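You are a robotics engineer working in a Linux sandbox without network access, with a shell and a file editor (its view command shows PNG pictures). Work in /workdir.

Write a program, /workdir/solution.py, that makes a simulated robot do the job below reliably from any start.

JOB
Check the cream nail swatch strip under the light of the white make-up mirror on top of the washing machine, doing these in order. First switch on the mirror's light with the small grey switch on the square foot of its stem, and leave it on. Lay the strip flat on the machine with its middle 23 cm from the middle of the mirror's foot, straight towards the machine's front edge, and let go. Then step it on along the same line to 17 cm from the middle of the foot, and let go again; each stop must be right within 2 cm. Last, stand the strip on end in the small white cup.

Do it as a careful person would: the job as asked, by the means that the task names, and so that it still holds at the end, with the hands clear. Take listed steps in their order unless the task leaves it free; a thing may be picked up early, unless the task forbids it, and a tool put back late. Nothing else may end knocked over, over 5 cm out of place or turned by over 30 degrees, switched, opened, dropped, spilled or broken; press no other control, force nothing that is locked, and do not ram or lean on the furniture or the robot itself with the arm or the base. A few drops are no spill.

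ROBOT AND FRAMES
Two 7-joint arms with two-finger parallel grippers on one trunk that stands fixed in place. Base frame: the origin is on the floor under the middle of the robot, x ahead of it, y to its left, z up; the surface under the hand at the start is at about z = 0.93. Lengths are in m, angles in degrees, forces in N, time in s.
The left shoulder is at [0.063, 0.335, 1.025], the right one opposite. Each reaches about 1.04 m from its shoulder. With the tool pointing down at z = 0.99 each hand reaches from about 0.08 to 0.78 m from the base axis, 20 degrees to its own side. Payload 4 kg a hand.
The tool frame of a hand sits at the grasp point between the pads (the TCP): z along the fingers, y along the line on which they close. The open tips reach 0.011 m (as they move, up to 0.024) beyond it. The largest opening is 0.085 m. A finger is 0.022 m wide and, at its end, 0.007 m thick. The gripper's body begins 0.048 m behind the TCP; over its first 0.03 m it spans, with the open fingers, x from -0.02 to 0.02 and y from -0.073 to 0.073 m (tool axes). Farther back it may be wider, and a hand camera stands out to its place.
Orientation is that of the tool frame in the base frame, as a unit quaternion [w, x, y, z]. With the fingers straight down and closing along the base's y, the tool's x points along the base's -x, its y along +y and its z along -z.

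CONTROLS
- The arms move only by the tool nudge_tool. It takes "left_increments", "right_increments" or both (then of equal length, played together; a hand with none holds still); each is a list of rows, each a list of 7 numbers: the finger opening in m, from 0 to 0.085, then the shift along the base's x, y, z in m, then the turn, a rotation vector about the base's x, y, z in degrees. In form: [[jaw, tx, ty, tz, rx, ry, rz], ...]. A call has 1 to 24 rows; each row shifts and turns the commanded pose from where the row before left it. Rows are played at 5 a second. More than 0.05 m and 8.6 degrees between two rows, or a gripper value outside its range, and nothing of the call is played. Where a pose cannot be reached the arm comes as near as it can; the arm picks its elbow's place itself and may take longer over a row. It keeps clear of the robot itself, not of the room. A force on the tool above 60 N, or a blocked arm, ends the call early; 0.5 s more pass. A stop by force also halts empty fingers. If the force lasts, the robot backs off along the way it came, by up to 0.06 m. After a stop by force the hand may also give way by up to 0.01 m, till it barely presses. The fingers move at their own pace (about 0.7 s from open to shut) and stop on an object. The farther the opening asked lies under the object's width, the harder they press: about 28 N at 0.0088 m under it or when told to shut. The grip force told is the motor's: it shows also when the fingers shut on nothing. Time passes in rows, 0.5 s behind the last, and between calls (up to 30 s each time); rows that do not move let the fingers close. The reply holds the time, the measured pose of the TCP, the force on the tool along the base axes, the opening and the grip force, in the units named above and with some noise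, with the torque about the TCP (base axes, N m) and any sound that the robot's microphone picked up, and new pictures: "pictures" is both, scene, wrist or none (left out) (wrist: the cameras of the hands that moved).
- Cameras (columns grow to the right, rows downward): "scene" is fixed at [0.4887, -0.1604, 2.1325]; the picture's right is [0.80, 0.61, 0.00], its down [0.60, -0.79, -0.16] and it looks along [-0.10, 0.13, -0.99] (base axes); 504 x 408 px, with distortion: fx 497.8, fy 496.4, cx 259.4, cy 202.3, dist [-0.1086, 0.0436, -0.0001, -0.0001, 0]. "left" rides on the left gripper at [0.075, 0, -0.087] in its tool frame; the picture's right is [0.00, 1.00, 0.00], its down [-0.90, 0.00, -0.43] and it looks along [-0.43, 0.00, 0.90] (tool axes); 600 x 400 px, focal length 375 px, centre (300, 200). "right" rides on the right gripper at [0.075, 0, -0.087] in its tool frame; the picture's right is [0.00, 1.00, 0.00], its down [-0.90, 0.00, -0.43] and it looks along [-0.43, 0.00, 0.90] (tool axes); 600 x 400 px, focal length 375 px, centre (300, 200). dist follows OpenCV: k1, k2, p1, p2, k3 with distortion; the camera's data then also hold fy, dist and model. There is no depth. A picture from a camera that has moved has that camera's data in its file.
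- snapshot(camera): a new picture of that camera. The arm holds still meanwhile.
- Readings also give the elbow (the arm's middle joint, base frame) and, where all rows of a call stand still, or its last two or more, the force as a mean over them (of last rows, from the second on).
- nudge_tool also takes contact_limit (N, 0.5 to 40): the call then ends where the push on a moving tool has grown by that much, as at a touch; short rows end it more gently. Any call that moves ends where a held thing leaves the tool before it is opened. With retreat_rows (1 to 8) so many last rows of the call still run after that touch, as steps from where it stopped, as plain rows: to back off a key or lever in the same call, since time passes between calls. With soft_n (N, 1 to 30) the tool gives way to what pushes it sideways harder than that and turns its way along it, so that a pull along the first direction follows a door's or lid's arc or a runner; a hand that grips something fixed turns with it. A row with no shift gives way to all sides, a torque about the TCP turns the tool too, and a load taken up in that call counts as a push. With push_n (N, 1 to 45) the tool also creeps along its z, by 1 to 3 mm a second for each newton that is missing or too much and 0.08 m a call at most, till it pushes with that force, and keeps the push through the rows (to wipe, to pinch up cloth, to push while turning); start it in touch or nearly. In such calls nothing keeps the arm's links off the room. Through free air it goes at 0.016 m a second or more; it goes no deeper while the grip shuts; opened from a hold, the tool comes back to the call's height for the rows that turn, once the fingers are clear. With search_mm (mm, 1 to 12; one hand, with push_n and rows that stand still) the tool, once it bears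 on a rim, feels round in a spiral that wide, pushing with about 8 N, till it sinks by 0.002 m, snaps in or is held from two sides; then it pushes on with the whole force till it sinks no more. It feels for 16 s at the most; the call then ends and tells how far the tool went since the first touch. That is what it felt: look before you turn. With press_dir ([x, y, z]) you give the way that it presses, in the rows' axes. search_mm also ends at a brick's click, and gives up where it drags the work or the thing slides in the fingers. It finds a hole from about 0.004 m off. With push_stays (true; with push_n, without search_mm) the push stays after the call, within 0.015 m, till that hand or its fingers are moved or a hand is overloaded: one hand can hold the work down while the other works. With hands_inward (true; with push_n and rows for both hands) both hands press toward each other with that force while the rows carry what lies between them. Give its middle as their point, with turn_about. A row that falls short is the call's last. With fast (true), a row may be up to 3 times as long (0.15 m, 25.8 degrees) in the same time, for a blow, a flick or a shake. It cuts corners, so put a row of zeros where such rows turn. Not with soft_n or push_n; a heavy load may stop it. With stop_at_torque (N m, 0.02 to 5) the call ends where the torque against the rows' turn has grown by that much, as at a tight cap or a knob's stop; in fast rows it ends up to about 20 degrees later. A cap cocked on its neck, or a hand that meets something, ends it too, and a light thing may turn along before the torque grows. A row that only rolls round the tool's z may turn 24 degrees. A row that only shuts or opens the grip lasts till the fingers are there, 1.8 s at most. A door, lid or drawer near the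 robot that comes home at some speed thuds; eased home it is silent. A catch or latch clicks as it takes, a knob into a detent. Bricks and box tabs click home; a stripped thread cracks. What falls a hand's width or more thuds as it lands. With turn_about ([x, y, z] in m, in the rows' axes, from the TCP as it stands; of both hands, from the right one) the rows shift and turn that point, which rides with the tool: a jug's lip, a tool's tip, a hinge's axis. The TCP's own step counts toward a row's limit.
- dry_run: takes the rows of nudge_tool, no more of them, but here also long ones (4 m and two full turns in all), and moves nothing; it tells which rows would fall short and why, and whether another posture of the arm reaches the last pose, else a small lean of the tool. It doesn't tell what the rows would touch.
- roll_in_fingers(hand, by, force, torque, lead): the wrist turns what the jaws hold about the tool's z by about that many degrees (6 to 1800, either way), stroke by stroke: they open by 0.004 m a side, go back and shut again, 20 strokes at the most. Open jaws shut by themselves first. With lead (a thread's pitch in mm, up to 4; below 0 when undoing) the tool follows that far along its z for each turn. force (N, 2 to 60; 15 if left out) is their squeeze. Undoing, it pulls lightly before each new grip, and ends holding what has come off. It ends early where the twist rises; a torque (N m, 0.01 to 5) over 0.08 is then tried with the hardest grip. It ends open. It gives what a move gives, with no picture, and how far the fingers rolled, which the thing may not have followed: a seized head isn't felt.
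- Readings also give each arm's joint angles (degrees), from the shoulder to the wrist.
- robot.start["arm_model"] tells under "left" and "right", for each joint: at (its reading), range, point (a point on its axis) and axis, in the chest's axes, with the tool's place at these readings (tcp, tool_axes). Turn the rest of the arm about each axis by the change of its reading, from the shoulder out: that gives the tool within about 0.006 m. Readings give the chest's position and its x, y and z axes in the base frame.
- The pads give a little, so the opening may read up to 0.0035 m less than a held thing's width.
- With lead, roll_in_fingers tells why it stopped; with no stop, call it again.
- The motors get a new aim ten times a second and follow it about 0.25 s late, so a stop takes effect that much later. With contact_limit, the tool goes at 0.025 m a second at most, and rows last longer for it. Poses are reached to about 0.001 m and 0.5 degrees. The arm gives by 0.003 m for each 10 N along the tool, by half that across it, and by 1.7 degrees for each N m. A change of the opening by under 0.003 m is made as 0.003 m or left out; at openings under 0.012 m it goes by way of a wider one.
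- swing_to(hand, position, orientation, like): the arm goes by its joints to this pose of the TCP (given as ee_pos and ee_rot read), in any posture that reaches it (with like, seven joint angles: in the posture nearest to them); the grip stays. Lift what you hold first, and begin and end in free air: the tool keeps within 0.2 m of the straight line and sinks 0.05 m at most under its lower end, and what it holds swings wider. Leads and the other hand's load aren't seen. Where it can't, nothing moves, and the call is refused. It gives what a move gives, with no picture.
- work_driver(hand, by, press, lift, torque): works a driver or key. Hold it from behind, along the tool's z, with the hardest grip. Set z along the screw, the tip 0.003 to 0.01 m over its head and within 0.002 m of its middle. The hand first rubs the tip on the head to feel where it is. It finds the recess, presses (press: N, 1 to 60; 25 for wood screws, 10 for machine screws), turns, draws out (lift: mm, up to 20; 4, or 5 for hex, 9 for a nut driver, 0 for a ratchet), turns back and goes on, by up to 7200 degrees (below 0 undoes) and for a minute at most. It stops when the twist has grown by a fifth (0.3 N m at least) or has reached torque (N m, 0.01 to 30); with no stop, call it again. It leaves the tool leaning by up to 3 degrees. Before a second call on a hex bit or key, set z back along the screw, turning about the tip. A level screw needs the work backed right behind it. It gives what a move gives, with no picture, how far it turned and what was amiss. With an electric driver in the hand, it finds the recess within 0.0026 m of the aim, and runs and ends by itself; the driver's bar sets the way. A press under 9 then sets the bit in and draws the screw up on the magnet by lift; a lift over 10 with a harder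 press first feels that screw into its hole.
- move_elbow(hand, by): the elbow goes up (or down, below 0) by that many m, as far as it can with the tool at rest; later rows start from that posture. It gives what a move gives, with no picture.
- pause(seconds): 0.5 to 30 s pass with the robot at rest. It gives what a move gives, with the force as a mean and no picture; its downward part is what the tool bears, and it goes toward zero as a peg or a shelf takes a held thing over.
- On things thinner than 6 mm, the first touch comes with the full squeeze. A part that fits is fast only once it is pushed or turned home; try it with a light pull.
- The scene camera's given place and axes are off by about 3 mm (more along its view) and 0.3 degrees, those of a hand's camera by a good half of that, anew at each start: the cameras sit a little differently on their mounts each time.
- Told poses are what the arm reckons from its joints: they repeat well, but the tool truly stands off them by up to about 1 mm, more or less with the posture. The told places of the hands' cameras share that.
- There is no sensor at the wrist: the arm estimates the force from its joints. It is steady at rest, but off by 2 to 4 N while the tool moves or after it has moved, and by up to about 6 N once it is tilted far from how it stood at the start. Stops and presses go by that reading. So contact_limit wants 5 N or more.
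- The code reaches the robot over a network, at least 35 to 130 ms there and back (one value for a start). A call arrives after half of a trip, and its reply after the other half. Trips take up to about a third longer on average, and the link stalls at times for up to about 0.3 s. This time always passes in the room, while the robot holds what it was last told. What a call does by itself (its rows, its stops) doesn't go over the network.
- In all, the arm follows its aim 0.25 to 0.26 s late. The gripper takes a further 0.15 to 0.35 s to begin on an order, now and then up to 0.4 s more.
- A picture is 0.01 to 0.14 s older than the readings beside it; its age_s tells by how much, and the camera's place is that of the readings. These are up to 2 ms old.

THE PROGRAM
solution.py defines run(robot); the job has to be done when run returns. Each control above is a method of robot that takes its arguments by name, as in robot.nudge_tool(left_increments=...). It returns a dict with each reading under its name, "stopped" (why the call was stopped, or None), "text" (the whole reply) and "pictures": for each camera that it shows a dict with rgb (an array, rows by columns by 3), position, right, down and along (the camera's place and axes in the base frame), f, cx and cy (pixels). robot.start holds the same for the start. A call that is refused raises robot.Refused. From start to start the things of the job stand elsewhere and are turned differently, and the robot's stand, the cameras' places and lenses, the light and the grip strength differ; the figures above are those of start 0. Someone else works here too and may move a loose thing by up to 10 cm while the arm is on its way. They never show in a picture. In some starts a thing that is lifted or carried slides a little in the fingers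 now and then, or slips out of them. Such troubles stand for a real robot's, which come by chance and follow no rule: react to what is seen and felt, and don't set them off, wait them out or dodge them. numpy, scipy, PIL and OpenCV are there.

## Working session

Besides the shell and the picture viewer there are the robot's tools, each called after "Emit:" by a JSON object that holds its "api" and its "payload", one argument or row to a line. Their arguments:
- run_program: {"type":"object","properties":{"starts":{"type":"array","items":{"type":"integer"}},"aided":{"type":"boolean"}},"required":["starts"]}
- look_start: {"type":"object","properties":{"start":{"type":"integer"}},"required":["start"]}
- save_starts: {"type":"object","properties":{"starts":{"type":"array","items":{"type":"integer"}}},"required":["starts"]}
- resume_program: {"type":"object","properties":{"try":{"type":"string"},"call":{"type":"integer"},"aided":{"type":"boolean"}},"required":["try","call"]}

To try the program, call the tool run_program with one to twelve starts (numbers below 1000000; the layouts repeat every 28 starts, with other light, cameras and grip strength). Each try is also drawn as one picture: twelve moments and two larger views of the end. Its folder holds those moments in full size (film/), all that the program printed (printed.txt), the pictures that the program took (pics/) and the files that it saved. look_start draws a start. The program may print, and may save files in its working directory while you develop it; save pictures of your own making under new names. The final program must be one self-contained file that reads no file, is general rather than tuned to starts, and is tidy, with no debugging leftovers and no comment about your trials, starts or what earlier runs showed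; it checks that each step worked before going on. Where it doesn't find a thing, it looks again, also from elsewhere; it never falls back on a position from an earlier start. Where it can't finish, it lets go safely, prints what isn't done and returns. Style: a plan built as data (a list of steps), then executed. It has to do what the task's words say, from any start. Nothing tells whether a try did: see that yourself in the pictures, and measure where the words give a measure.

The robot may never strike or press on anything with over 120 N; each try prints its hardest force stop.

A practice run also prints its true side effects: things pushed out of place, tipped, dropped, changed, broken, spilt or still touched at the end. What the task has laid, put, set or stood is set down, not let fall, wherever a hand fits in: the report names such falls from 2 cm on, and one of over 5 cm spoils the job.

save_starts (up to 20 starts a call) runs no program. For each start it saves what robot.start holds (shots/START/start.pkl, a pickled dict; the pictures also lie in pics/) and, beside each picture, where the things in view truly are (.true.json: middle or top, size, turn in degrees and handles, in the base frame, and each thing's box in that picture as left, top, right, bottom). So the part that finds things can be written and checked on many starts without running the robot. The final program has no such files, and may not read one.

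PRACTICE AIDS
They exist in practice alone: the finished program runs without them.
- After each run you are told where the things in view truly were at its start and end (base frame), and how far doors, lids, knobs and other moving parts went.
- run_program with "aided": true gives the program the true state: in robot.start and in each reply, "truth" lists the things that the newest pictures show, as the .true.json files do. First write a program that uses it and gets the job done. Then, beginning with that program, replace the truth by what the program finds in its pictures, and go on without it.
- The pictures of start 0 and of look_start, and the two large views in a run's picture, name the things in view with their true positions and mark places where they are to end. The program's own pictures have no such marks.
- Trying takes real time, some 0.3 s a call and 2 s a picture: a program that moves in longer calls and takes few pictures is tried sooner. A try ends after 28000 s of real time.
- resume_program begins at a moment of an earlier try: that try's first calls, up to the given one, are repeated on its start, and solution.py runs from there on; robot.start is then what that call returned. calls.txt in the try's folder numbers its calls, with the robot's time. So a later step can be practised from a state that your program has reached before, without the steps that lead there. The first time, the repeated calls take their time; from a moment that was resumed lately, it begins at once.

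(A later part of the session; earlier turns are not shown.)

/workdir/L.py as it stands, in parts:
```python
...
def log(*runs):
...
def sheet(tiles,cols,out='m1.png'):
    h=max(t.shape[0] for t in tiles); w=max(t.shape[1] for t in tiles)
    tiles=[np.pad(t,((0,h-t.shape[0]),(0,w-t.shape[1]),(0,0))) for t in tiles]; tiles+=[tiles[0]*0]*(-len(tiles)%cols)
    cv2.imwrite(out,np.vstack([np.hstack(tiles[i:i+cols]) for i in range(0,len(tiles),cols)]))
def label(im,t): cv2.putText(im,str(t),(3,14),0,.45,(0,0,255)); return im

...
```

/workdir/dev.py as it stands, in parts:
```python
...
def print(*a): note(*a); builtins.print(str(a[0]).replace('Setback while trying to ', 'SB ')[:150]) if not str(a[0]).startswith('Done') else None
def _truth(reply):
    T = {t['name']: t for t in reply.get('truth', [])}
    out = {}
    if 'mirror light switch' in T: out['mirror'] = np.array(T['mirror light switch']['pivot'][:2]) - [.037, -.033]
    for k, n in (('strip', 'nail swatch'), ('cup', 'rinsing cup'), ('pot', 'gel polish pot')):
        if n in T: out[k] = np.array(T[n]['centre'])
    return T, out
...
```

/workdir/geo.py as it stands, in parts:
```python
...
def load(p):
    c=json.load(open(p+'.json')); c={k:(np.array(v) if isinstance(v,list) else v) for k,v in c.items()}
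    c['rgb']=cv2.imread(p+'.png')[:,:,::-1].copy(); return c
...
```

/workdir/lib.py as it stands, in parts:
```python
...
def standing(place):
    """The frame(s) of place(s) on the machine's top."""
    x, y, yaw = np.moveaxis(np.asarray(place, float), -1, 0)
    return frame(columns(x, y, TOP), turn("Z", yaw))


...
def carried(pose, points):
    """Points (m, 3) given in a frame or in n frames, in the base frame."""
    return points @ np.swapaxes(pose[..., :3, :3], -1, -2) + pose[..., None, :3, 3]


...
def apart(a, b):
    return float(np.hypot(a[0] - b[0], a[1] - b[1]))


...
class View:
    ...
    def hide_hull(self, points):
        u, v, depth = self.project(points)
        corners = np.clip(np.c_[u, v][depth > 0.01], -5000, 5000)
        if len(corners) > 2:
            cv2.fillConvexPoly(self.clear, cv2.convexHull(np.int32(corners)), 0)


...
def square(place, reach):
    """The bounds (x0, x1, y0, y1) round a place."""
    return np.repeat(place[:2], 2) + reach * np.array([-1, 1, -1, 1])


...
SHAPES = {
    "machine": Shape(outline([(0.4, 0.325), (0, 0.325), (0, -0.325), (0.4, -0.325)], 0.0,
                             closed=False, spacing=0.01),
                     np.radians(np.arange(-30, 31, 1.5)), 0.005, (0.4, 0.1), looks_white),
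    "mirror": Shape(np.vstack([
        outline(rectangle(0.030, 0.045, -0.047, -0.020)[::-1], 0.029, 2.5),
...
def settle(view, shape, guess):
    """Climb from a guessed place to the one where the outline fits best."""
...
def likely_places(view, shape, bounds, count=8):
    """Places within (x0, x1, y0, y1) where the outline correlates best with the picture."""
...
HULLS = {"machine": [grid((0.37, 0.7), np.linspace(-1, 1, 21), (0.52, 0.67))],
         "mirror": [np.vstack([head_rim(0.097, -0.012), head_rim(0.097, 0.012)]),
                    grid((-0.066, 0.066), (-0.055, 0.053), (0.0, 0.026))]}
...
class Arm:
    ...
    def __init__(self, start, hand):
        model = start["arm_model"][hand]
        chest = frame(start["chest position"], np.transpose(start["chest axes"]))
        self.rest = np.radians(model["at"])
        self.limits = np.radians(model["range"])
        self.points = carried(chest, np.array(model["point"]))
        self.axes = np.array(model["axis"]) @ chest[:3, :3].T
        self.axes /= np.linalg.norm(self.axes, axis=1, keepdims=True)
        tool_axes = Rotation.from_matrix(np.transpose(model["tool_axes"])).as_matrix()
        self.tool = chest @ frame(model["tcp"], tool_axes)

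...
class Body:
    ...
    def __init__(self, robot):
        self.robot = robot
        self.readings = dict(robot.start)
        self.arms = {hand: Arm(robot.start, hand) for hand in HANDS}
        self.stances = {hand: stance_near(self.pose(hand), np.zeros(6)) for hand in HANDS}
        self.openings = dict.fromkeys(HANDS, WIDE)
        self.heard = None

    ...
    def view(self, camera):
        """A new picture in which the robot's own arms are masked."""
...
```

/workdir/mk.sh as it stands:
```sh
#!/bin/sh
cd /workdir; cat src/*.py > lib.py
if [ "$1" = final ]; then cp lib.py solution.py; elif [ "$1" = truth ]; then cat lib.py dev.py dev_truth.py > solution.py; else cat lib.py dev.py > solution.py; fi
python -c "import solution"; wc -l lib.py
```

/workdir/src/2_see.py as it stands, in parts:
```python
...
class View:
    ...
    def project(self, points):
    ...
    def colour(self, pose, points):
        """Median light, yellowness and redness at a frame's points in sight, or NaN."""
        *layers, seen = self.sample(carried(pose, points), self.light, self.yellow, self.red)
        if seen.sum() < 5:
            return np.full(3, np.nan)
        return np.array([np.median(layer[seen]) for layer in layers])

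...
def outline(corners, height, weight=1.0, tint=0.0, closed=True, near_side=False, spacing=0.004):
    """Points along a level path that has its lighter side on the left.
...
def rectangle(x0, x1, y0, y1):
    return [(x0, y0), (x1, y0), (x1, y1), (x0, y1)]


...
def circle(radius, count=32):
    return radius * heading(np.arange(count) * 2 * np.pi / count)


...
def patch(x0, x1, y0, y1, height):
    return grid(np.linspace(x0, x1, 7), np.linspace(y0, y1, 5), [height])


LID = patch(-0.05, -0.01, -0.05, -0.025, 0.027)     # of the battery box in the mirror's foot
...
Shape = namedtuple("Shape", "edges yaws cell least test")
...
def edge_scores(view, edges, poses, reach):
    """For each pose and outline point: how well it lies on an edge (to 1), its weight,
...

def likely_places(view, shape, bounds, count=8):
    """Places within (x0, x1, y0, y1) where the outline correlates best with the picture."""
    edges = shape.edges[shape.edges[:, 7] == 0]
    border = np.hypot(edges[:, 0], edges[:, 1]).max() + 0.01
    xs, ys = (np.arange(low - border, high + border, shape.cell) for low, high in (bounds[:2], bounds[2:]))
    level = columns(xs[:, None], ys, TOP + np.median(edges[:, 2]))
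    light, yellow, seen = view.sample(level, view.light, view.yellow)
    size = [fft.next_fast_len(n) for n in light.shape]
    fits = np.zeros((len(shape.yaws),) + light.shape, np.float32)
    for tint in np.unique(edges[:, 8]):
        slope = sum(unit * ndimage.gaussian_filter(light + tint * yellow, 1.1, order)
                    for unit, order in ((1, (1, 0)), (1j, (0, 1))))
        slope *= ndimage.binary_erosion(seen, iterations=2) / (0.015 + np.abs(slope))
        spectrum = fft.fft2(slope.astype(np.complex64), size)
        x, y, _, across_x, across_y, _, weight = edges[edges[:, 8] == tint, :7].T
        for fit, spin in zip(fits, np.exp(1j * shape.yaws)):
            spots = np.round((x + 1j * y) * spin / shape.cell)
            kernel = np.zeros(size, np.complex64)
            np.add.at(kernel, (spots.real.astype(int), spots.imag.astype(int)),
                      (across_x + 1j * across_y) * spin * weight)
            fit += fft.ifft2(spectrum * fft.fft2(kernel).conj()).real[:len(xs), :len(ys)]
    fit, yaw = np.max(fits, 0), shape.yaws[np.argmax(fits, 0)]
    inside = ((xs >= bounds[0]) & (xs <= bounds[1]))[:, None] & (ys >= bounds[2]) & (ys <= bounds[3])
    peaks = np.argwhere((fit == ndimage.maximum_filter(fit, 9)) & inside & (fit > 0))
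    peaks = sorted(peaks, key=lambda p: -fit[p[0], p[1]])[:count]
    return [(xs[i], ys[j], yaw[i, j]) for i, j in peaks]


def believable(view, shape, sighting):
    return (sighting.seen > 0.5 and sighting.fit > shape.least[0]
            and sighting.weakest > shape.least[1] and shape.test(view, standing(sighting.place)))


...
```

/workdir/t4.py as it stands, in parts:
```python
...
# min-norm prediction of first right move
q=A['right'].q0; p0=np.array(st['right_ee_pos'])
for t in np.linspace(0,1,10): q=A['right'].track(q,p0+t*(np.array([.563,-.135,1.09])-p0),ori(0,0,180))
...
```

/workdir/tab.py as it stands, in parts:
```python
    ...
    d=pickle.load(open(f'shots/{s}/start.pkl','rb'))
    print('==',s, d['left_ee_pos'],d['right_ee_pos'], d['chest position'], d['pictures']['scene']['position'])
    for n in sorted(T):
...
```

View /workdir/m1.png

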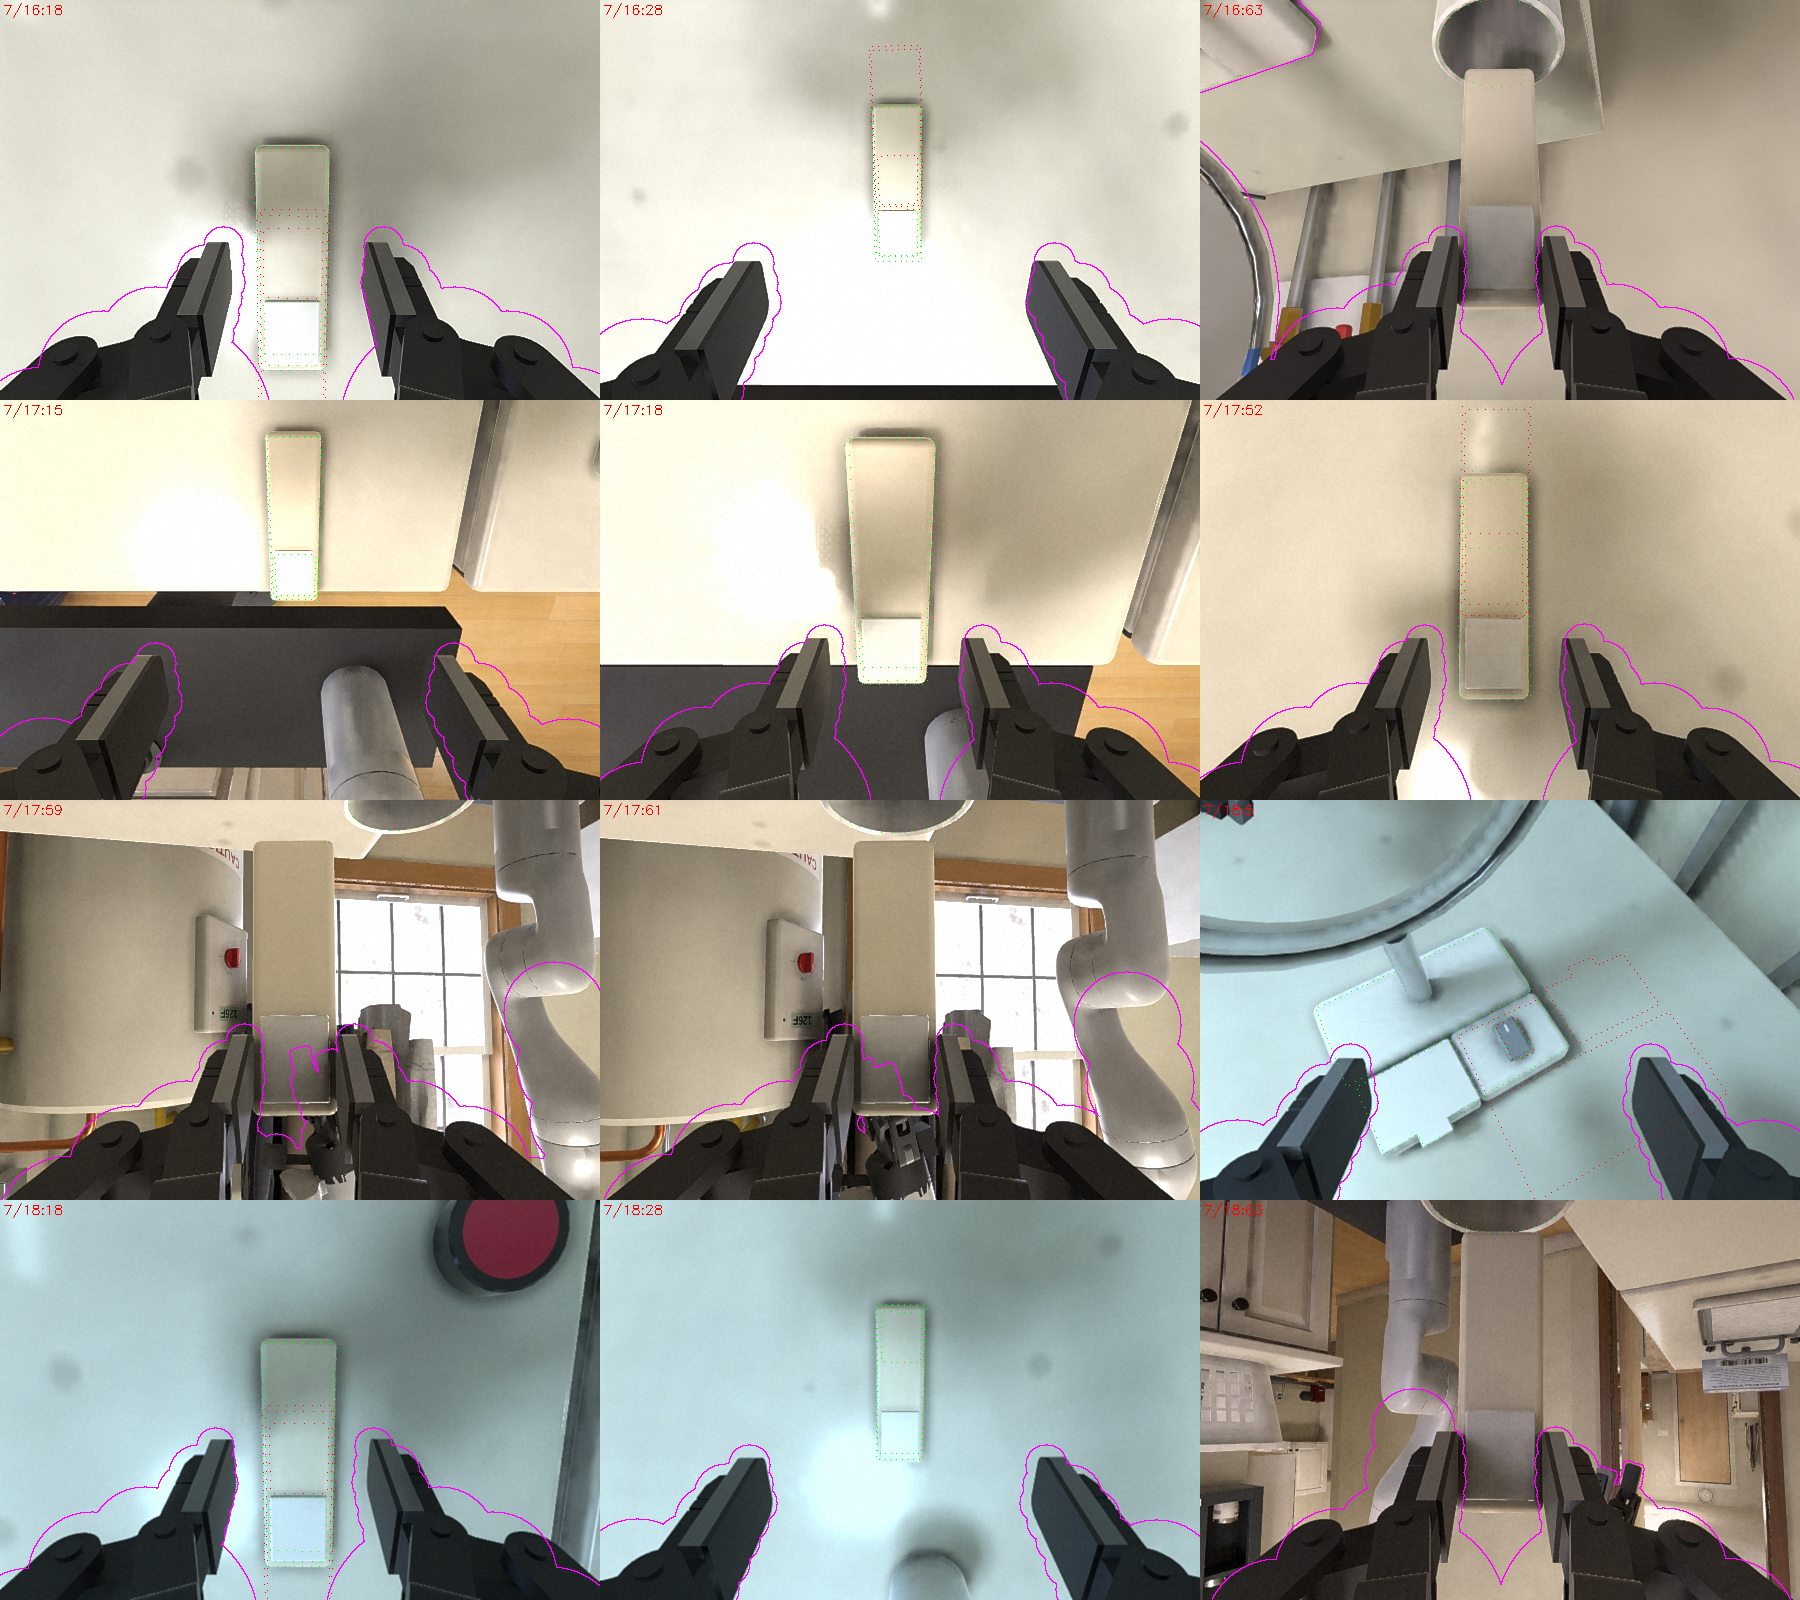

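```bash
cd /workdir && python - <<'E'
def sub(path, old, new, count=1):
    s=open(path).read(); assert old in s, (path, old); open(path,'w').write(s.replace(old,new,count))
s='src/2_see.py'
t=open(s).read()
a=t.index('    fit, yaw = np.max(fits'); z=t.index('def believable(')
t=t[:a]+'''    fits *= ((xs >= bounds[0]) & (xs <= bounds[1]))[:, None] & (ys >= bounds[2]) & (ys <= bounds[3])
    peaks = np.argwhere((fits == ndimage.maximum_filter(fits, 9, mode="wrap")) & (fits > 0))
    peaks = peaks[np.argsort(-fits[tuple(peaks.T)])[:count]]
    return [(xs[i], ys[j], shape.yaws[k]) for k, i, j in peaks]


'''+t[z:]
t=t.replace("bounds, count=8","bounds, count=10")
open(s,'w').write(t)
E
./mk.sh truth; cat e1.py | head -30; cat geo.py | head -30
```

```text
1071 lib.py
import sys,pickle,time
from lib import *
from geo import truth
np.set_printoptions(precision=1,suppress=True,linewidth=170)
def views(s):
    st=pickle.load(open(f'shots/{s}/start.pkl','rb')); out={}
    for k,p in st['pictures'].items():
        v=View(p); x=truth(s)['top'][0]+.05
        for h in HANDS:
            c,r=Arm(st,h).spheres(np.radians([st[h+'_joint angles']]),.085); v.hide_spheres(c[0],r+.002)
        if k=='scene': v.hide_hull(grid([x,x+.3],np.linspace(-1,1,21),[1.45,1.6]))
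        out[k]=v
    return out
if __name__=='__main__':
  for s in range(int(sys.argv[1]),int(sys.argv[2])):
    T=truth(s); V=views(s); T['machine']=T['top']-[.323,0]
    for k,v in V.items():
        if k!='scene': continue
        line=f'{s:2d} {k:5s}'
        for n,sh in SHAPES.items():
            if n=='pot': line+=f' | pot {[np.round(x.fit,2) for x in sightings(v,n,(.28,1.05,-.42,.42))]}'; continue
            B=(.15,.6,-.28,.28) if n=='machine' else (T['machine'][0],T['machine'][0]+.65,T['top'][1]-.42,T['top'][1]+.33)
            S=[settle(v,sh,p) for p in likely_places(v,sh,B)]
            ok=[x for x in S if apart(x.place,T[n])<.02]; bad=[x for x in S if apart(x.place,T[n])>=.02 and x.seen>.5 and sh.test(v,standing(x.place))]
            b=max(ok,key=lambda x:x.fit,default=None); f=max(bad,key=lambda x:x.fit+x.weakest/2,default=None)
            line+=f' | {n[:3]} '+(f'{b.fit:.2f}/{b.weakest:.2f} s{b.seen:.1f} {int(sh.test(v,standing(b.place)))} {(b.place[:2]-T[n])*1000} {(np.degrees(b.place[2])+90)%180-90:.1f}' if b else '--')
            if f: line+=f' F {f.fit:.2f}/{f.weakest:.2f}'
        print(line.replace('np.float64',''),flush=True)
import json,cv2,numpy as np
def load(p):
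    c=json.load(open(p+'.json')); c={k:(np.array(v) if isinstance(v,list) else v) for k,v in c.items()}
    c['rgb']=cv2.imread(p+'.png')[:,:,::-1].copy(); return c
def ray(c,u,v):
    x=(u-c['cx'])/c['f']; y=(v-c['cy'])/c.get('fy',c['f'])
    if 'dist' in c:
        x,y=cv2.undistortPoints(np.array([[[x,y]]],float),np.eye(3),np.array(c['dist'],float))[0,0]
    d=c['along']+x*c['right']+y*c['down']; return d/np.linalg.norm(d)
def at(c,u,v,val,ax=2):
    d=ray(c,u,v); return c['position']+d*(val-c['position'][ax])/d[ax]
def tri(*obs,off=None):
    A=np.zeros((3,3));b=np.zeros(3);L=[]
    for k,(c,u,v) in enumerate(obs):
        d=ray(c,u,v);P=np.eye(3)-np.outer(d,d);o=c['position']-(0 if off is None else np.array(off[k]));A+=P;b+=P@o;L.append((P,o))
    X=np.linalg.solve(A,b); return X,[round(float(np.linalg.norm(P@(X-o))),4) for P,o in L]
def proj(c,X):
    d=np.asarray(X)-c['position']; z=d@c['along']; x=d@c['right']/z; y=d@c['down']/z
    if 'dist' in c:
        k1,k2,p1,p2,k3=c['dist']; r=x*x+y*y; s=1+k1*r+k2*r*r+k3*r**3
        x,y=x*s+2*p1*x*y+p2*(r+2*x*x),y*s+p1*(r+2*y*y)+2*p2*x*y
    return np.stack([c['cx']+c['f']*x,c['cy']+c.get('fy',c['f'])*y],-1)
def truth(s):
    T={}
    for c in ['scene','left','right']:
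        for t in json.load(open(f'shots/{s}/pics/000_{c}.true.json'))['things']: T[t['name']]=t
    return dict(mirror=np.array(T['mirror light switch']['pivot'][:2])-[.037,-.028],strip=np.array(T['nail swatch']['centre'][:2]),cup=np.array(T['rinsing cup']['centre'][:2]),top=np.array(T['washer top']['top'][:2]))
def rect(c,xy,z,half,res):
    g=np.arange(-half,half+1e-9,res); X,Y=np.meshgrid(g+xy[0],g+xy[1],indexing='ij')
    uv=proj(c,np.stack([X,Y,np.full_like(X,z)],-1)).astype(np.float32)
```

```bash
cd /workdir && sed -i 's/-\[.037,-.028\]/-[.037,-.033]/' geo.py && cat > e4.py <<'E'
from L import *
import sys,json
from multiprocessing import Pool
def shot_entries(s):
    st=pickle.load(open(f'shots/{s}/start.pkl','rb')); T={}
    for c in ['scene','left','right']:
        for t in json.load(open(f'shots/{s}/pics/000_{c}.true.json'))['things']: T[t['name']]=t
    tr={'mirror':np.array(T['mirror light switch']['pivot'][:2])-[.037,-.033]}
    for k,n in (('strip','nail swatch'),('cup','rinsing cup'),('pot','gel polish pot')):
        if n in T: tr[k]=np.array(T[n]['centre'])
    out=[]
    for c,p in st['pictures'].items():
        p=dict(p); p['rgb']=cv2.imencode('.png',p['rgb'])[1]
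        out.append(dict(id=f'S{s}{c[0]}',camera=c,picture=p,truth=tr,T=T,readings={k:v for k,v in st.items() if k not in('pictures','arm_model')},held=None,stack=['look'],places={},start=s))
    return out
def machine_of(e):
    if 'machine' in e['places']: return e['places']['machine']
    return np.r_[np.array(e['T']['washer top']['top'][:2])-[.323,0],0]
def masked(e,name):
    v=view(e); M=machine_of(e)
    for pts in HULLS['machine']:
        if e['camera']=='scene': v.hide_hull(carried(standing(M),pts))
    if name not in('mirror','machine') and 'mirror' in e['truth']:
        for pts in HULLS['mirror']: v.hide_hull(carried(standing(np.r_[e['truth']['mirror'],0]),pts))
    return v
def work(a):
    e,name=a; sh=SHAPES[name]; rows=[]
    if name not in e['truth']: return rows
    v=masked(e,name); M=machine_of(e); t=e['truth'][name]
    B=np.repeat(M[:2],2)+(0,.65,-.44,.34)
    C=likely_places(v,sh,B)
    if 'inspect' in e['stack']: C+=likely_places(v,sh,square(t,.13))
    here=settle(v,sh,np.r_[t[:2],np.radians(e['T']['nail swatch']['yaw']-90) if name=='strip' else 0])
    for s in [settle(v,sh,p) for p in C]:
        near=min([apart(s.place,e['truth'][o]) for o in('cup','pot') if o!=name and o in e['truth']],default=1)
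        rows.append(dict(id=e['id'],name=name,cam=e['camera'][0]=='s',d=apart(s.place,t),fit=s.fit,w=s.weakest,seen=s.seen,test=bool(sh.test(v,standing(s.place))),place=s.place,err=s.place[:2]-t[:2],near=near,tseen=here.seen,lying=e['truth'].get('strip',[0,0,0])[2]<.94))
    return rows
def entries(runs):
    E=[e for s in range(40) for e in shot_entries(s)]; last={}
    for e in log(*runs):
        if e['camera']=='scene':
            key=str({k:v.round(2).tolist() for k,v in e['truth'].items()})+str(np.round(e['readings']['left_ee_pos'],1))+str(np.round(e['readings']['right_ee_pos'],1))
            if last.get(e['start'])==key: continue
            last[e['start']]=key
        E.append(e)
    return E
if __name__=='__main__':
    name=sys.argv[1]; E=entries(sys.argv[2:])
    with Pool(2) as p: R=p.map(work,[(e,name) for e in E],4)
    pickle.dump(R,open(f'cand_{name}.pkl','wb')); print(len(R))
E
cat > e5.py <<'E'
import pickle,sys,numpy as np
from lib import SHAPES
np.set_printoptions(precision=2,suppress=True,linewidth=220)
name=sys.argv[1]; R=pickle.load(open(f'cand_{name}.pkl','rb')); far={'strip':.075,'mirror':.02,'cup':.02,'pot':.02}[name]
for cam in (True,False):
    T=[];F=[];miss=[]
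    for rows in R:
        rows=[r for r in rows if r['cam']==cam and r['seen']>.5 and r['near']>.03]
        if not rows: continue
        lying=rows[0]['lying']
        ok=[r for r in rows if r['d']<(.02 if cam else .012)]
        if lying or name in('mirror','pot') or (name=='cup'):
            if ok: T.append(max(ok,key=lambda r:r['fit']))
            elif rows[0]['tseen']>.6: miss.append((rows[0]['id'],round(rows[0]['tseen'],2)))
        F+=[r for r in rows if r['d']>far and (lying or name!='strip' or r['d']>.1)]
    print('scene' if cam else 'hand',len(T),'missed',miss)
    print(' true pct fit/w',np.percentile([[r['fit'],r['w']] for r in T],[0,2,10,50],axis=0).T.round(2).tolist(),'test fails',[r['id'] for r in T if not r['test']])
    f=lambda r:f"{r['id']} {r['fit']:.2f}/{r['w']:.2f} s{r['seen']:.1f} {int(r['test'])}"
    print(' lowest true:','; '.join(f(r) for r in sorted(T,key=lambda r:r['fit']+r['w']/2)[:10]))
    seen=set(); top=[]
    for r in sorted(F,key=lambda r:-r['fit']-r['w']/2):
        if r['id'] not in seen: seen.add(r['id']); top.append(r)
    print(' top false:','; '.join(f(r) for r in top[:10]))
    print(' top false passing test:','; '.join(f(r) for r in sorted([r for r in F if r['test']],key=lambda r:-r['fit']-r['w']/2)[:8]))
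    print(' err mean/sd',np.mean([r['err'] for r in T],0)*1000,np.std([r['err'] for r in T],0)*1000)
E
export OMP_NUM_THREADS=1; time python e4.py strip 6 7; python e5.py strip
```

```text
305
scene 65 missed [('7/17:46', np.float64(0.61))]
 true pct fit/w [[0.51, 0.57, 0.65, 0.74], [0.3, 0.35, 0.5, 0.67]] test fails []
 lowest true: S6s 0.51/0.34 s0.9 1; S24s 0.55/0.30 s1.0 1; S7s 0.62/0.37 s0.8 1; 6/0:13 0.64/0.47 s1.0 1; 6/0:26 0.62/0.51 s1.0 1; 6/0:3 0.64/0.50 s1.0 1; 7/17:3 0.67/0.45 s1.0 1; 7/22:3 0.65/0.52 s1.0 1; S5s 0.71/0.43 s1.0 1; S35s 0.65/0.57 s0.8 1
 top false: S6s 0.80/0.83 s0.6 0; S21s 0.66/0.36 s0.9 0; S29s 0.70/0.25 s0.7 0; S8s 0.57/0.43 s1.0 0; S23s 0.58/0.38 s1.0 1; S18s 0.56/0.42 s1.0 0; 7/18:58 0.54/0.44 s1.0 0; S31s 0.57/0.39 s1.0 0; S35s 0.57/0.38 s1.0 0; 7/18:13 0.57/0.36 s1.0 0
 top false passing test: S23s 0.58/0.38 s1.0 1; S23s 0.54/0.32 s1.0 1; S38s 0.56/0.25 s1.0 1; S23s 0.52/0.31 s1.0 1; S23s 0.53/0.29 s1.0 1; 7/18:3 0.53/0.27 s1.0 1; S36s 0.55/0.23 s1.0 1; S38s 0.53/0.26 s1.0 1
 err mean/sd [-1.32  1.63] [3.61 4.27]
hand 122 missed []
 true pct fit/w [[0.5, 0.53, 0.58, 0.77], [-0.09, 0.26, 0.42, 0.69]] test fails ['6/0:28', '7/16:18', '7/17:15', '7/17:18', '7/17:52', '7/18:18', '7/2:38', '7/22:15', '7/22:24', '7/22:34']
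 lowest true: 7/18:28 0.56/-0.09 s1.0 1; 7/17:15 0.50/0.25 s1.0 0; S19r 0.50/0.27 s1.0 1; 7/16:28 0.63/0.02 s1.0 1; S18l 0.51/0.42 s0.6 1; S29l 0.56/0.40 s1.0 1; S28l 0.57/0.40 s1.0 1; S21l 0.57/0.41 s1.0 1; S37l 0.57/0.42 s1.0 1; S15l 0.57/0.43 s0.8 1
 top false: 7/22:40 0.69/0.79 s0.5 0; S30r 0.69/0.76 s0.6 0; S21l 0.60/0.38 s1.0 0; S15r 0.61/0.34 s0.8 0; 6/1:65 0.58/0.18 s0.6 0; S30l 0.51/0.31 s1.0 0; 7/22:15 0.46/0.37 s0.7 0; 7/2:87 0.44/0.30 s1.0 0; S3r 0.51/0.13 s1.0 0; 7/18:61 0.41/0.30 s0.9 0
 top false passing test: S2l 0.47/0.09 s1.0 1; S30l 0.48/0.06 s1.0 1; S2l 0.48/0.05 s1.0 1; 6/0:79 0.45/0.10 s1.0 1; 6/4:73 0.41/0.18 s1.0 1; 6/4:77 0.48/0.02 s0.9 1; 7/16:15 0.44/0.08 s0.8 1; 6/0:40 0.45/0.07 s0.8 1
 err mean/sd [-0.48  0.09] [1.58 1.85]
real	3m6.554s
user	5m22.661s
sys	0m9.076s
```

```bash
cd /workdir && export OMP_NUM_THREADS=1; time python e4.py mirror 6 7; python e5.py mirror;  python e4.py cup 6 7; python e5.py cup
```

```text
305
scene 97 missed []
 true pct fit/w [[0.48, 0.58, 0.6, 0.69], [0.22, 0.24, 0.35, 0.6]] test fails []
 lowest true: S35s 0.48/0.29 s1.0 1; S14s 0.60/0.24 s1.0 1; S21s 0.61/0.22 s1.0 1; S32s 0.59/0.28 s1.0 1; 7/2:49 0.62/0.24 s1.0 1; S31s 0.58/0.34 s1.0 1; 7/2:29 0.63/0.29 s1.0 1; S37s 0.60/0.35 s0.7 1; 7/22:35 0.59/0.39 s1.0 1; 7/22:78 0.58/0.42 s1.0 1
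 top false: S29s 0.54/0.26 s0.7 1; S12s 0.46/0.43 s0.8 0; S17s 0.48/0.38 s0.8 1; S16s 0.49/0.36 s0.9 1; S7s 0.53/0.27 s0.6 1; 6/3:69 0.48/0.36 s0.9 1; 7/16:13 0.47/0.37 s0.8 1; 7/16:3 0.48/0.36 s0.9 1; 6/3:53 0.45/0.33 s1.0 1; 7/16:58 0.44/0.34 s0.9 1
 top false passing test: S29s 0.54/0.26 s0.7 1; S17s 0.48/0.38 s0.8 1; S16s 0.49/0.36 s0.9 1; S7s 0.53/0.27 s0.6 1; 6/3:69 0.48/0.36 s0.9 1; 7/16:13 0.47/0.37 s0.8 1; 7/16:3 0.48/0.36 s0.9 1; 6/3:53 0.45/0.33 s1.0 1
 err mean/sd [-1.37  2.85] [3.47 4.47]
hand 50 missed [('6/4:77', np.float64(0.97)), ('6/4:80', np.float64(1.0))]
 true pct fit/w [[0.13, 0.15, 0.22, 0.53], [-0.07, -0.05, 0.03, 0.26]] test fails ['6/0:73', '7/22:67']
 lowest true: 7/22:67 0.13/-0.03 s0.9 0; 7/22:69 0.15/0.07 s0.9 1; 7/22:74 0.15/0.07 s1.0 1; 6/0:73 0.20/0.03 s0.8 0; 6/4:73 0.23/0.10 s1.0 1; 6/4:71 0.21/0.16 s1.0 1; S20r 0.43/-0.07 s0.8 1; S29r 0.47/-0.05 s0.7 1; 6/0:5 0.46/0.02 s0.9 1; S24r 0.46/0.02 s0.6 1
 top false: 7/22:21 0.54/0.33 s0.6 1; S29l 0.41/0.31 s0.6 1; S30r 0.45/0.21 s0.7 1; S0r 0.46/0.18 s0.7 1; S36r 0.40/0.28 s1.0 1; S1r 0.42/0.23 s0.7 1; S18l 0.40/0.25 s0.7 1; 6/3:26 0.43/0.19 s0.8 1; S35r 0.35/0.33 s1.0 1; S15r 0.39/0.25 s1.0 1
 top false passing test: 7/22:21 0.54/0.33 s0.6 1; S29l 0.41/0.31 s0.6 1; S30r 0.45/0.21 s0.7 1; S0r 0.46/0.18 s0.7 1; 7/22:21 0.43/0.22 s0.6 1; S36r 0.40/0.28 s1.0 1; S1r 0.42/0.23 s0.7 1; S18l 0.40/0.25 s0.7 1
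 err mean/sd [-0.14  0.02] [4.34 3.19]
305
scene 91 missed []
 true pct fit/w [[0.77, 0.82, 0.83, 0.88], [0.33, 0.67, 0.71, 0.83]] test fails []
 lowest true: 6/3:95 0.77/0.33 s1.0 1; 6/4:84 0.85/0.63 s1.0 1; 7/22:35 0.83/0.69 s1.0 1; S38s 0.83/0.70 s1.0 1; 7/22:64 0.83/0.70 s1.0 1; 7/22:54 0.83/0.69 s1.0 1; S21s 0.83/0.71 s1.0 1; 7/22:13 0.83/0.70 s1.0 1; 7/22:3 0.83/0.71 s1.0 1; 7/17:70 0.86/0.68 s1.0 1
 top false: S7s 0.87/0.86 s1.0 0; S26s 0.86/0.85 s1.0 0; S13s 0.86/0.84 s1.0 0; 7/13:16 0.86/0.84 s1.0 0; S35s 0.86/0.83 s1.0 0; 7/13:3 0.86/0.84 s1.0 0; 6/1:3 0.88/0.79 s0.6 0; 7/13:13 0.86/0.82 s0.9 0; 6/1:72 0.88/0.77 s0.6 0; S1s 0.87/0.77 s0.6 0
 top false passing test: 6/4:68 0.76/0.58 s1.0 1; 6/4:13 0.75/0.48 s1.0 1; 6/4:24 0.67/0.65 s0.6 1; 6/4:40 0.66/0.62 s0.6 1; 6/4:3 0.68/0.59 s0.7 1; 6/4:68 0.69/0.55 s0.6 1; S38s 0.68/0.56 s0.7 1; S38s 0.69/0.50 s1.0 1
 err mean/sd [-1.21  2.67] [3.64 4.07]
hand 64 missed []
 true pct fit/w [[0.38, 0.61, 0.65, 0.84], [0.08, 0.14, 0.25, 0.79]] test fails []
 lowest true: 7/18:63 0.38/0.39 s0.5 1; 6/0:79 0.62/0.13 s1.0 1; 7/16:63 0.64/0.20 s0.9 1; 7/2:82 0.60/0.29 s0.7 1; 7/17:66 0.71/0.08 s1.0 1; 6/0:75 0.69/0.18 s1.0 1; 6/4:73 0.65/0.29 s1.0 1; 6/1:61 0.64/0.32 s1.0 1; 7/2:87 0.72/0.19 s1.0 1; 6/3:84 0.65/0.33 s0.9 1
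 top false: S0r 0.76/0.88 s0.5 0; S21r 0.76/0.83 s0.6 0; 7/18:63 0.66/0.51 s1.0 1; S29r 0.71/0.34 s0.6 1; S17r 0.69/0.39 s0.7 1; S11r 0.64/0.41 s1.0 0; S39r 0.69/0.30 s0.7 1; 7/22:67 0.61/0.43 s0.7 1; 6/4:71 0.59/0.46 s0.8 1; S33r 0.62/0.36 s0.6 0
 top false passing test: 7/18:63 0.66/0.51 s1.0 1; S29r 0.71/0.34 s0.6 1; S17r 0.69/0.39 s0.7 1; S39r 0.69/0.30 s0.7 1; 7/22:67 0.61/0.43 s0.7 1; 6/4:71 0.59/0.46 s0.8 1; S34r 0.67/0.25 s0.7 1; S18r 0.60/0.37 s1.0 1
 err mean/sd [-0.14  0.08] [1.98 1.73]
real	2m46.166s
user	4m38.752s
sys	0m10.704s
```

```bash
cd /workdir && cat > e6.py <<'E'
from e4 import *
E={e['id']:e for e in entries([6,7]+[int(x) for x in sys.argv[1].split(',') if x])}
tiles=[]
for a in sys.argv[2:]:
    name,id,*w=a.split(','); R=pickle.load(open(f'cand_{name}.pkl','rb')); far={'strip':.075}.get(name,.02)
    rows=[r for rows in R for r in rows if r['id']==id and r['seen']>.5 and r['near']>.03 and ((r['d']<.02) if w else (r['d']>far))]
    r=max(rows,key=lambda r:r['fit']+r['w']/2); e=E[id]; v=masked(e,name); im=bgr(v,True)
    P=carried(standing(r['place']),SHAPES[name].edges[:,:3]); u,w_,_=v.project(P); c=np.array([u.mean(),w_.mean()]); h=max(np.ptp(u),np.ptp(w_),30)*.9; k=150/h
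    A=np.array([[k,0,150-k*c[0]],[0,k,150-k*c[1]]]); im=cv2.warpAffine(im,A,(300,300),flags=cv2.INTER_CUBIC)
    for x,y in zip(u,w_): cv2.circle(im,(int(150+k*(x-c[0])),int(150+k*(y-c[1]))),1,(0,200,0),-1)
    tiles.append(label(im,f"{id} {r['fit']:.2f}/{r['w']:.2f} {int(r['test'])}"))
sheet(tiles,6)
E
python e6.py , mirror,{S29s,S17s,S16s,S7s,6/3:69,7/22:21,S29l,S30r,S0r} strip,{S6s,S21s,S29s,S8s,S23s,S18s,7/18:58,7/22:40,S21l} cup,{6/4:68,6/4:24,S38s,7/18:63,S29r,7/22:67}
```

```text
(no output)
```

View /workdir/m1.png

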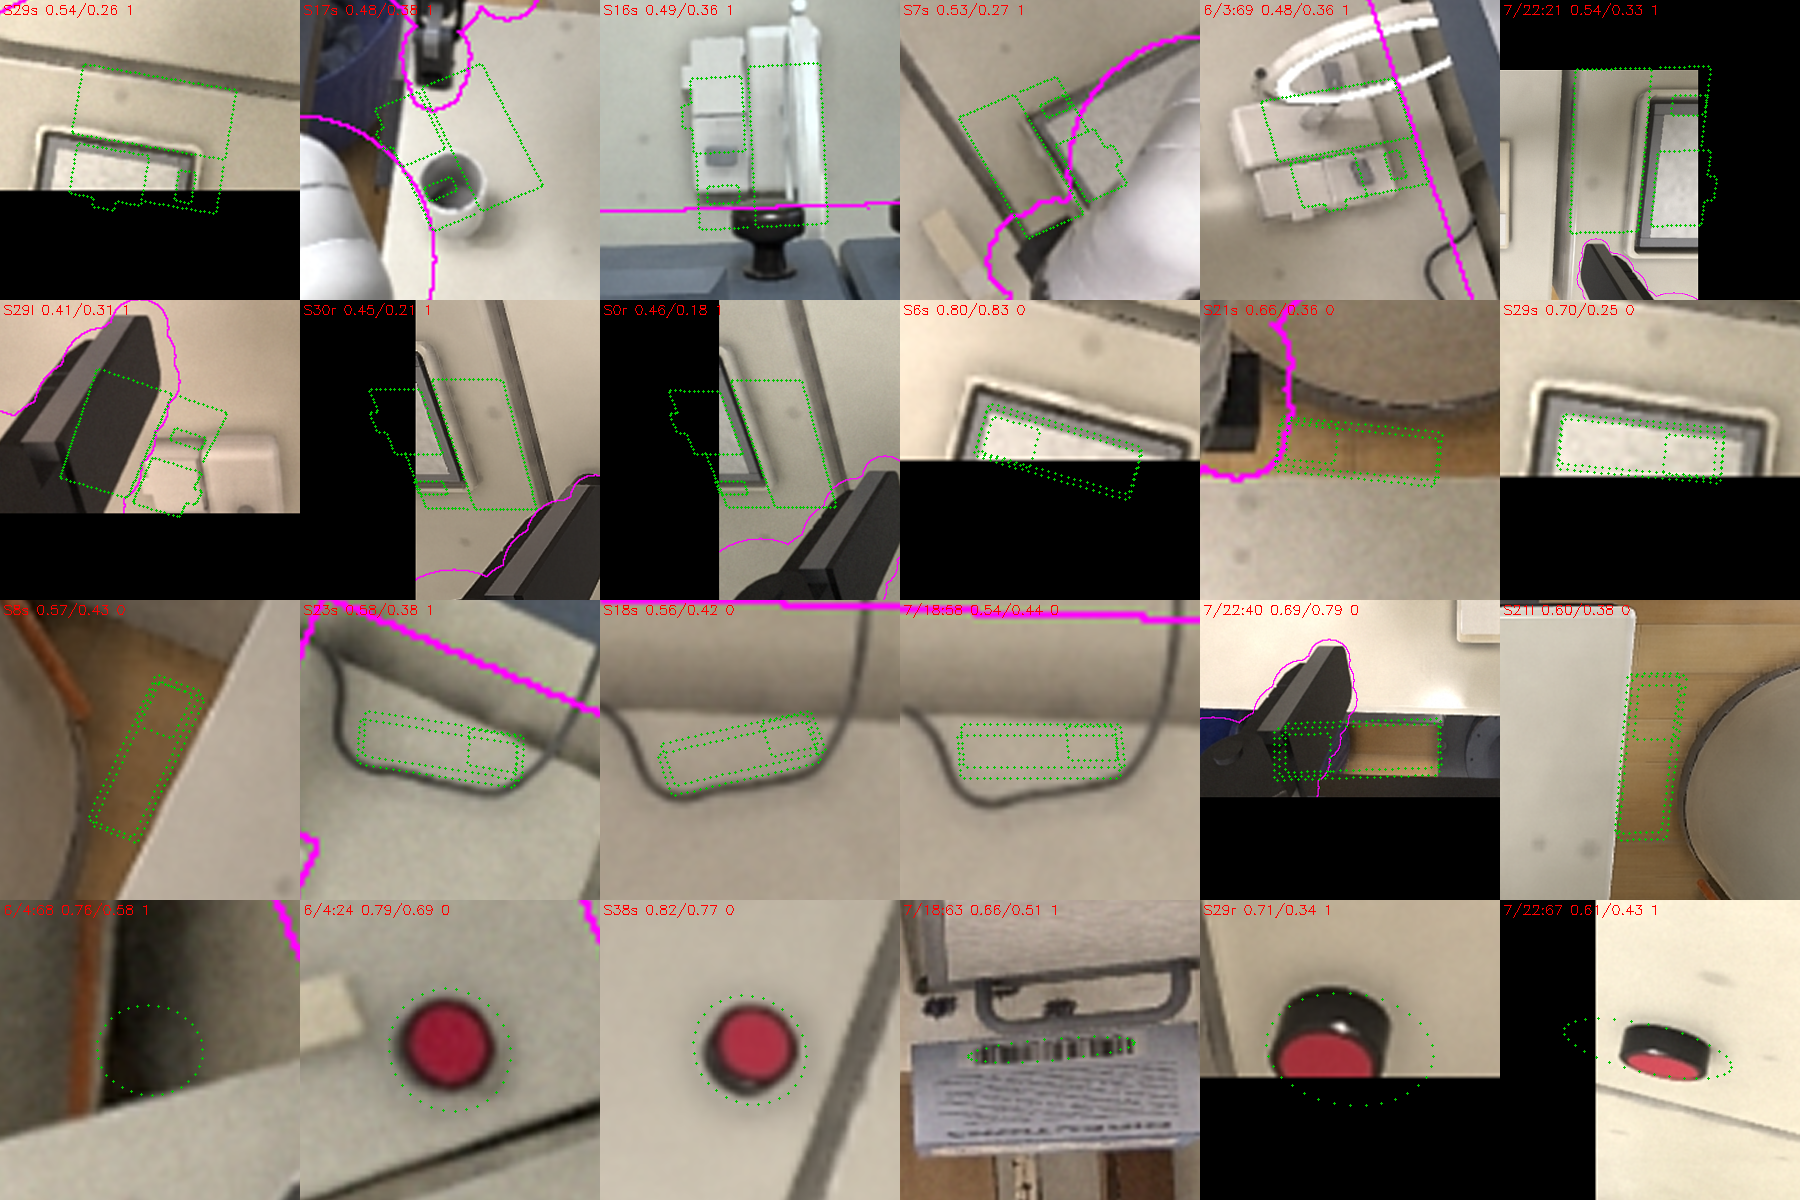

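```bash
cd /workdir && cat > e7.py <<'E'
from e4 import *
np.set_printoptions(precision=3,suppress=True,linewidth=220)
E={e['id']:e for e in entries([6,7])}
R=pickle.load(open('cand_strip.pkl','rb')); T=[];F=[]
for rows in R:
    rows=[r for r in rows if r['seen']>.5 and r['near']>.03 and r['fit']>.42]
    if not rows: continue
    e=E[rows[0]['id']]; v=masked(e,'strip'); M=machine_of(e)
    ok=sorted([r for r in rows if r['d']<.02 and r['lying']],key=lambda r:-r['fit'])[:1]
    for r in ok+[r for r in rows if r['d']>.1]:
        x,y=r['place'][:2]-M[:2]
        if not(.01<x<.63 and -.38<y<.32): continue
        P=standing(r['place'])
        body=v.colour(P,patch(-.005,.042,-.008,.008,.014)); lab=v.colour(P,patch(-.04,-.02,-.008,.008,.014))
        s=np.array([v.colour(P,patch(-.005,.042,k*.03,k*.038,0)) for k in(-1,1)])
        f=np.r_[r['fit'],r['w'],body[1]-lab[1],body[1]-np.nanmean(s[:,1]),body[0]-np.nanmean(s[:,0]),body[2]-np.nanmean(s[:,2])]
        (T if r['d']<.02 else F).append((r['id'],f))
A=np.array([f for _,f in T]); print('fit w label yellow light red'); print(np.nanpercentile(A,[0,1,5,50,95,100],axis=0))
for i in np.argsort(A[:,3])[:5]: print(T[i])
for i in np.argsort(A[:,2])[:5]: print(T[i])
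print(len(F))
for id,f in sorted(F,key=lambda x:-x[1][3])[:14]: print(id,f)
print()
for id,f in sorted(F,key=lambda x:-x[1][2])[:8]: print(id,f)
R=pickle.load(open('cand_mirror.pkl','rb')); T=[];F=[]
ROCK=Shape(outline(rectangle(0.030, 0.045, -0.047, -0.020)[::-1], 0.029),None,None,None,None)
side=np.rint(np.arctan2(ROCK.edges[:, 4], ROCK.edges[:, 3]) * 2 / np.pi) % 4
for rows in R:
    rows=[r for r in rows if r['seen']>.5 and r['near']>.03 and r['fit']>.35]
    if not rows: continue
    e=E[rows[0]['id']]; v=masked(e,'mirror'); M=machine_of(e)
    ok=sorted([r for r in rows if r['d']<.02],key=lambda r:-r['fit'])[:1]
    for r in ok+[r for r in rows if r['d']>.02]:
        x,y=r['place'][:2]-M[:2]
        if not(.01<x<.63 and -.38<y<.32): continue
        P=standing(r['place']); rock=v.colour(P,patch(0.033, 0.041, -0.043, -0.027, 0.029))
        around=[v.colour(P,patch(*b,.022))[0]-rock[0] for b in((.012,.022,-.048,-.02),(.055,.064,-.048,-.02),(.025,.05,-.006,.004))]
        sc,w,seen=edge_scores(v,ROCK.edges,P[None],.004)
        f=np.r_[r['fit'],r['w'],min(sc[0][side==k].mean() for k in range(4)),seen.mean(),around,v.colour(P,LID)[0]-rock[0]]
        (T if r['d']<.02 else F).append((r['id'],f))
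A=np.array([f for _,f in T]); print('fit w rockmin seen around(3) lid'); print(np.nanpercentile(A,[0,1,5,50,95,100],axis=0))
for i in np.argsort(A[:,2])[:6]: print(T[i])
print(len(F))
for id,f in sorted(F,key=lambda x:-x[1][2])[:14]: print(id,f)
E
export OMP_NUM_THREADS=1; python e7.py 2>&1 | grep -v Warn
```

```text
  f=np.r_[r['fit'],r['w'],body[1]-lab[1],body[1]-np.nanmean(s[:,1]),body[0]-np.nanmean(s[:,0]),body[2]-np.nanmean(s[:,2])]
fit w label yellow light red
[[ 0.496 -0.093  0.023  0.007 -0.111 -0.068]
 [ 0.507  0.219  0.049  0.012 -0.078 -0.035]
 [ 0.566  0.397  0.087  0.018 -0.019  0.   ]
 [ 0.756  0.676  0.109  0.051  0.071  0.017]
 [ 0.84   0.798  0.145  0.061  0.162  0.023]
 [ 0.864  0.856  0.195  0.128  0.421  0.049]]
('6/3:3', array([ 0.76 ,  0.663,  0.099,  0.007,  0.323, -0.013]))
('6/0:26', array([ 0.625,  0.507,  0.095,  0.008,  0.072, -0.003]))
('6/0:13', array([0.64 , 0.472, 0.088, 0.012, 0.081, 0.   ]))
('S19r', array([ 0.496,  0.274,  0.154,  0.013,  0.032, -0.068]))
('7/17:28', array([ 0.764,  0.69 ,  0.173,  0.014,  0.064, -0.036]))
('6/1:46', array([0.757, 0.733, 0.023, 0.054, 0.081, 0.014]))
('7/18:28', array([ 0.563, -0.093,  0.032,  0.045,  0.079,  0.02 ]))
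('S18r', array([0.721, 0.527, 0.053, 0.056, 0.082, 0.021]))
('7/17:52', array([0.792, 0.677, 0.075, 0.045, 0.027, 0.019]))
('7/22:60', array([ 0.838,  0.79 ,  0.082,  0.058, -0.011,  0.022]))
477
7/2:49 [ 0.498  0.155 -0.003  0.204  0.615  0.02 ]
S2s [0.513 0.103 0.008 0.189 0.646 0.003]
7/2:3 [0.524 0.097 0.005 0.184 0.653 0.009]
6/4:24 [ 0.432  0.104 -0.001  0.184  0.687  0.017]
7/2:13 [0.548 0.186 0.013 0.182 0.659 0.008]
S2s [0.485 0.089 0.034 0.181 0.644 0.003]
7/2:13 [0.548 0.182 0.037 0.181 0.67  0.008]
7/2:13 [0.475 0.192 0.002 0.181 0.616 0.01 ]
7/2:49 [0.541 0.195 0.008 0.18  0.636 0.012]
7/2:3 [0.482 0.06  0.01  0.179 0.655 0.008]
7/2:91 [ 0.429  0.095 -0.008  0.179  0.676  0.004]
6/4:84 [ 0.443  0.054 -0.001  0.178  0.667  0.028]
7/2:49 [0.516 0.209 0.04  0.175 0.66  0.009]
7/2:77 [0.516 0.124 0.002 0.174 0.664 0.008]

7/18:13 [0.489 0.094 0.052 0.023 0.421 0.002]
6/0:79 [0.454 0.098 0.048 0.103 0.213 0.023]
7/2:77 [0.453 0.019 0.046 0.171 0.66  0.001]
6/0:79 [0.445 0.001 0.041 0.102 0.218 0.025]
7/2:49 [0.516 0.209 0.04  0.175 0.66  0.009]
7/2:13 [0.548 0.182 0.037 0.181 0.67  0.008]
6/0:79 [0.446 0.026 0.035 0.093 0.233 0.024]
S2s [0.485 0.089 0.034 0.181 0.644 0.003]
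fit w rockmin seen around(3) lid
[[ 0.396 -0.068 -0.933  0.     0.191  0.043  0.105  0.315]
 [ 0.42  -0.02  -0.661  0.     0.285  0.063  0.117  0.329]
 [ 0.471  0.087 -0.418  0.     0.316  0.255  0.146  0.376]
 [ 0.66   0.535  0.667  1.     0.39   0.34   0.263  0.511]
 [ 0.762  0.735  0.795  1.     0.479  0.423  0.596  0.588]
 [ 0.783  0.756  0.809  1.     0.718  0.45   0.762  0.808]]
('S18l', array([ 0.484,  0.521, -0.933,  0.   ,    nan,    nan,    nan,    nan]))
('7/2:48', array([ 0.545,  0.451, -0.716,  0.   ,    nan,    nan,    nan,    nan]))
('S24r', array([ 0.462,  0.019, -0.58 ,  1.   ,  0.394,  0.379,  0.4  ,  0.477]))
('S21r', array([ 0.457,  0.147, -0.535,  1.   ,  0.391,  0.381,  0.309,  0.475]))
('S22l', array([ 0.542,  0.026, -0.503,  1.   ,  0.353,  0.369,  0.323,  0.485]))
('S17l', array([ 0.52 ,  0.291, -0.42 ,  0.   ,    nan,    nan,    nan,    nan]))
245
S25s [0.379 0.219 0.807 1.    0.849 0.874 1.494 0.229]
7/17:56 [0.373 0.157 0.806 1.    0.48  0.643 1.601 1.594]
7/17:70 [0.368 0.207 0.794 1.    0.488 0.64  1.699 1.721]
7/22:78 [0.359 0.251 0.784 1.    1.054 0.782 2.005 2.133]
S30s [0.36  0.194 0.784 1.    1.026 0.638 1.579 1.576]
7/17:46 [0.362 0.209 0.781 1.    0.421 0.626 1.578 1.621]
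S29s [0.454 0.15  0.776 1.    0.388 0.432 0.284 0.216]
S30s [0.369 0.21  0.767 1.    0.526 0.637 1.583 1.578]
7/2:49 [0.422 0.149 0.758 1.    0.416 0.448 0.438 0.57 ]
6/4:13 [0.37  0.1   0.757 1.    0.615 1.103 1.886 1.406]
S17s [0.356 0.112 0.754 1.    0.451 0.395 0.367 0.514]
S25s [0.359 0.252 0.75  1.    0.528 1.304 0.939 1.343]
7/17:29 [0.359 0.213 0.747 1.    0.358 0.63  1.502 1.632]
S39s [0.413 0.154 0.742 1.    0.438 0.473 0.295 0.262]
```

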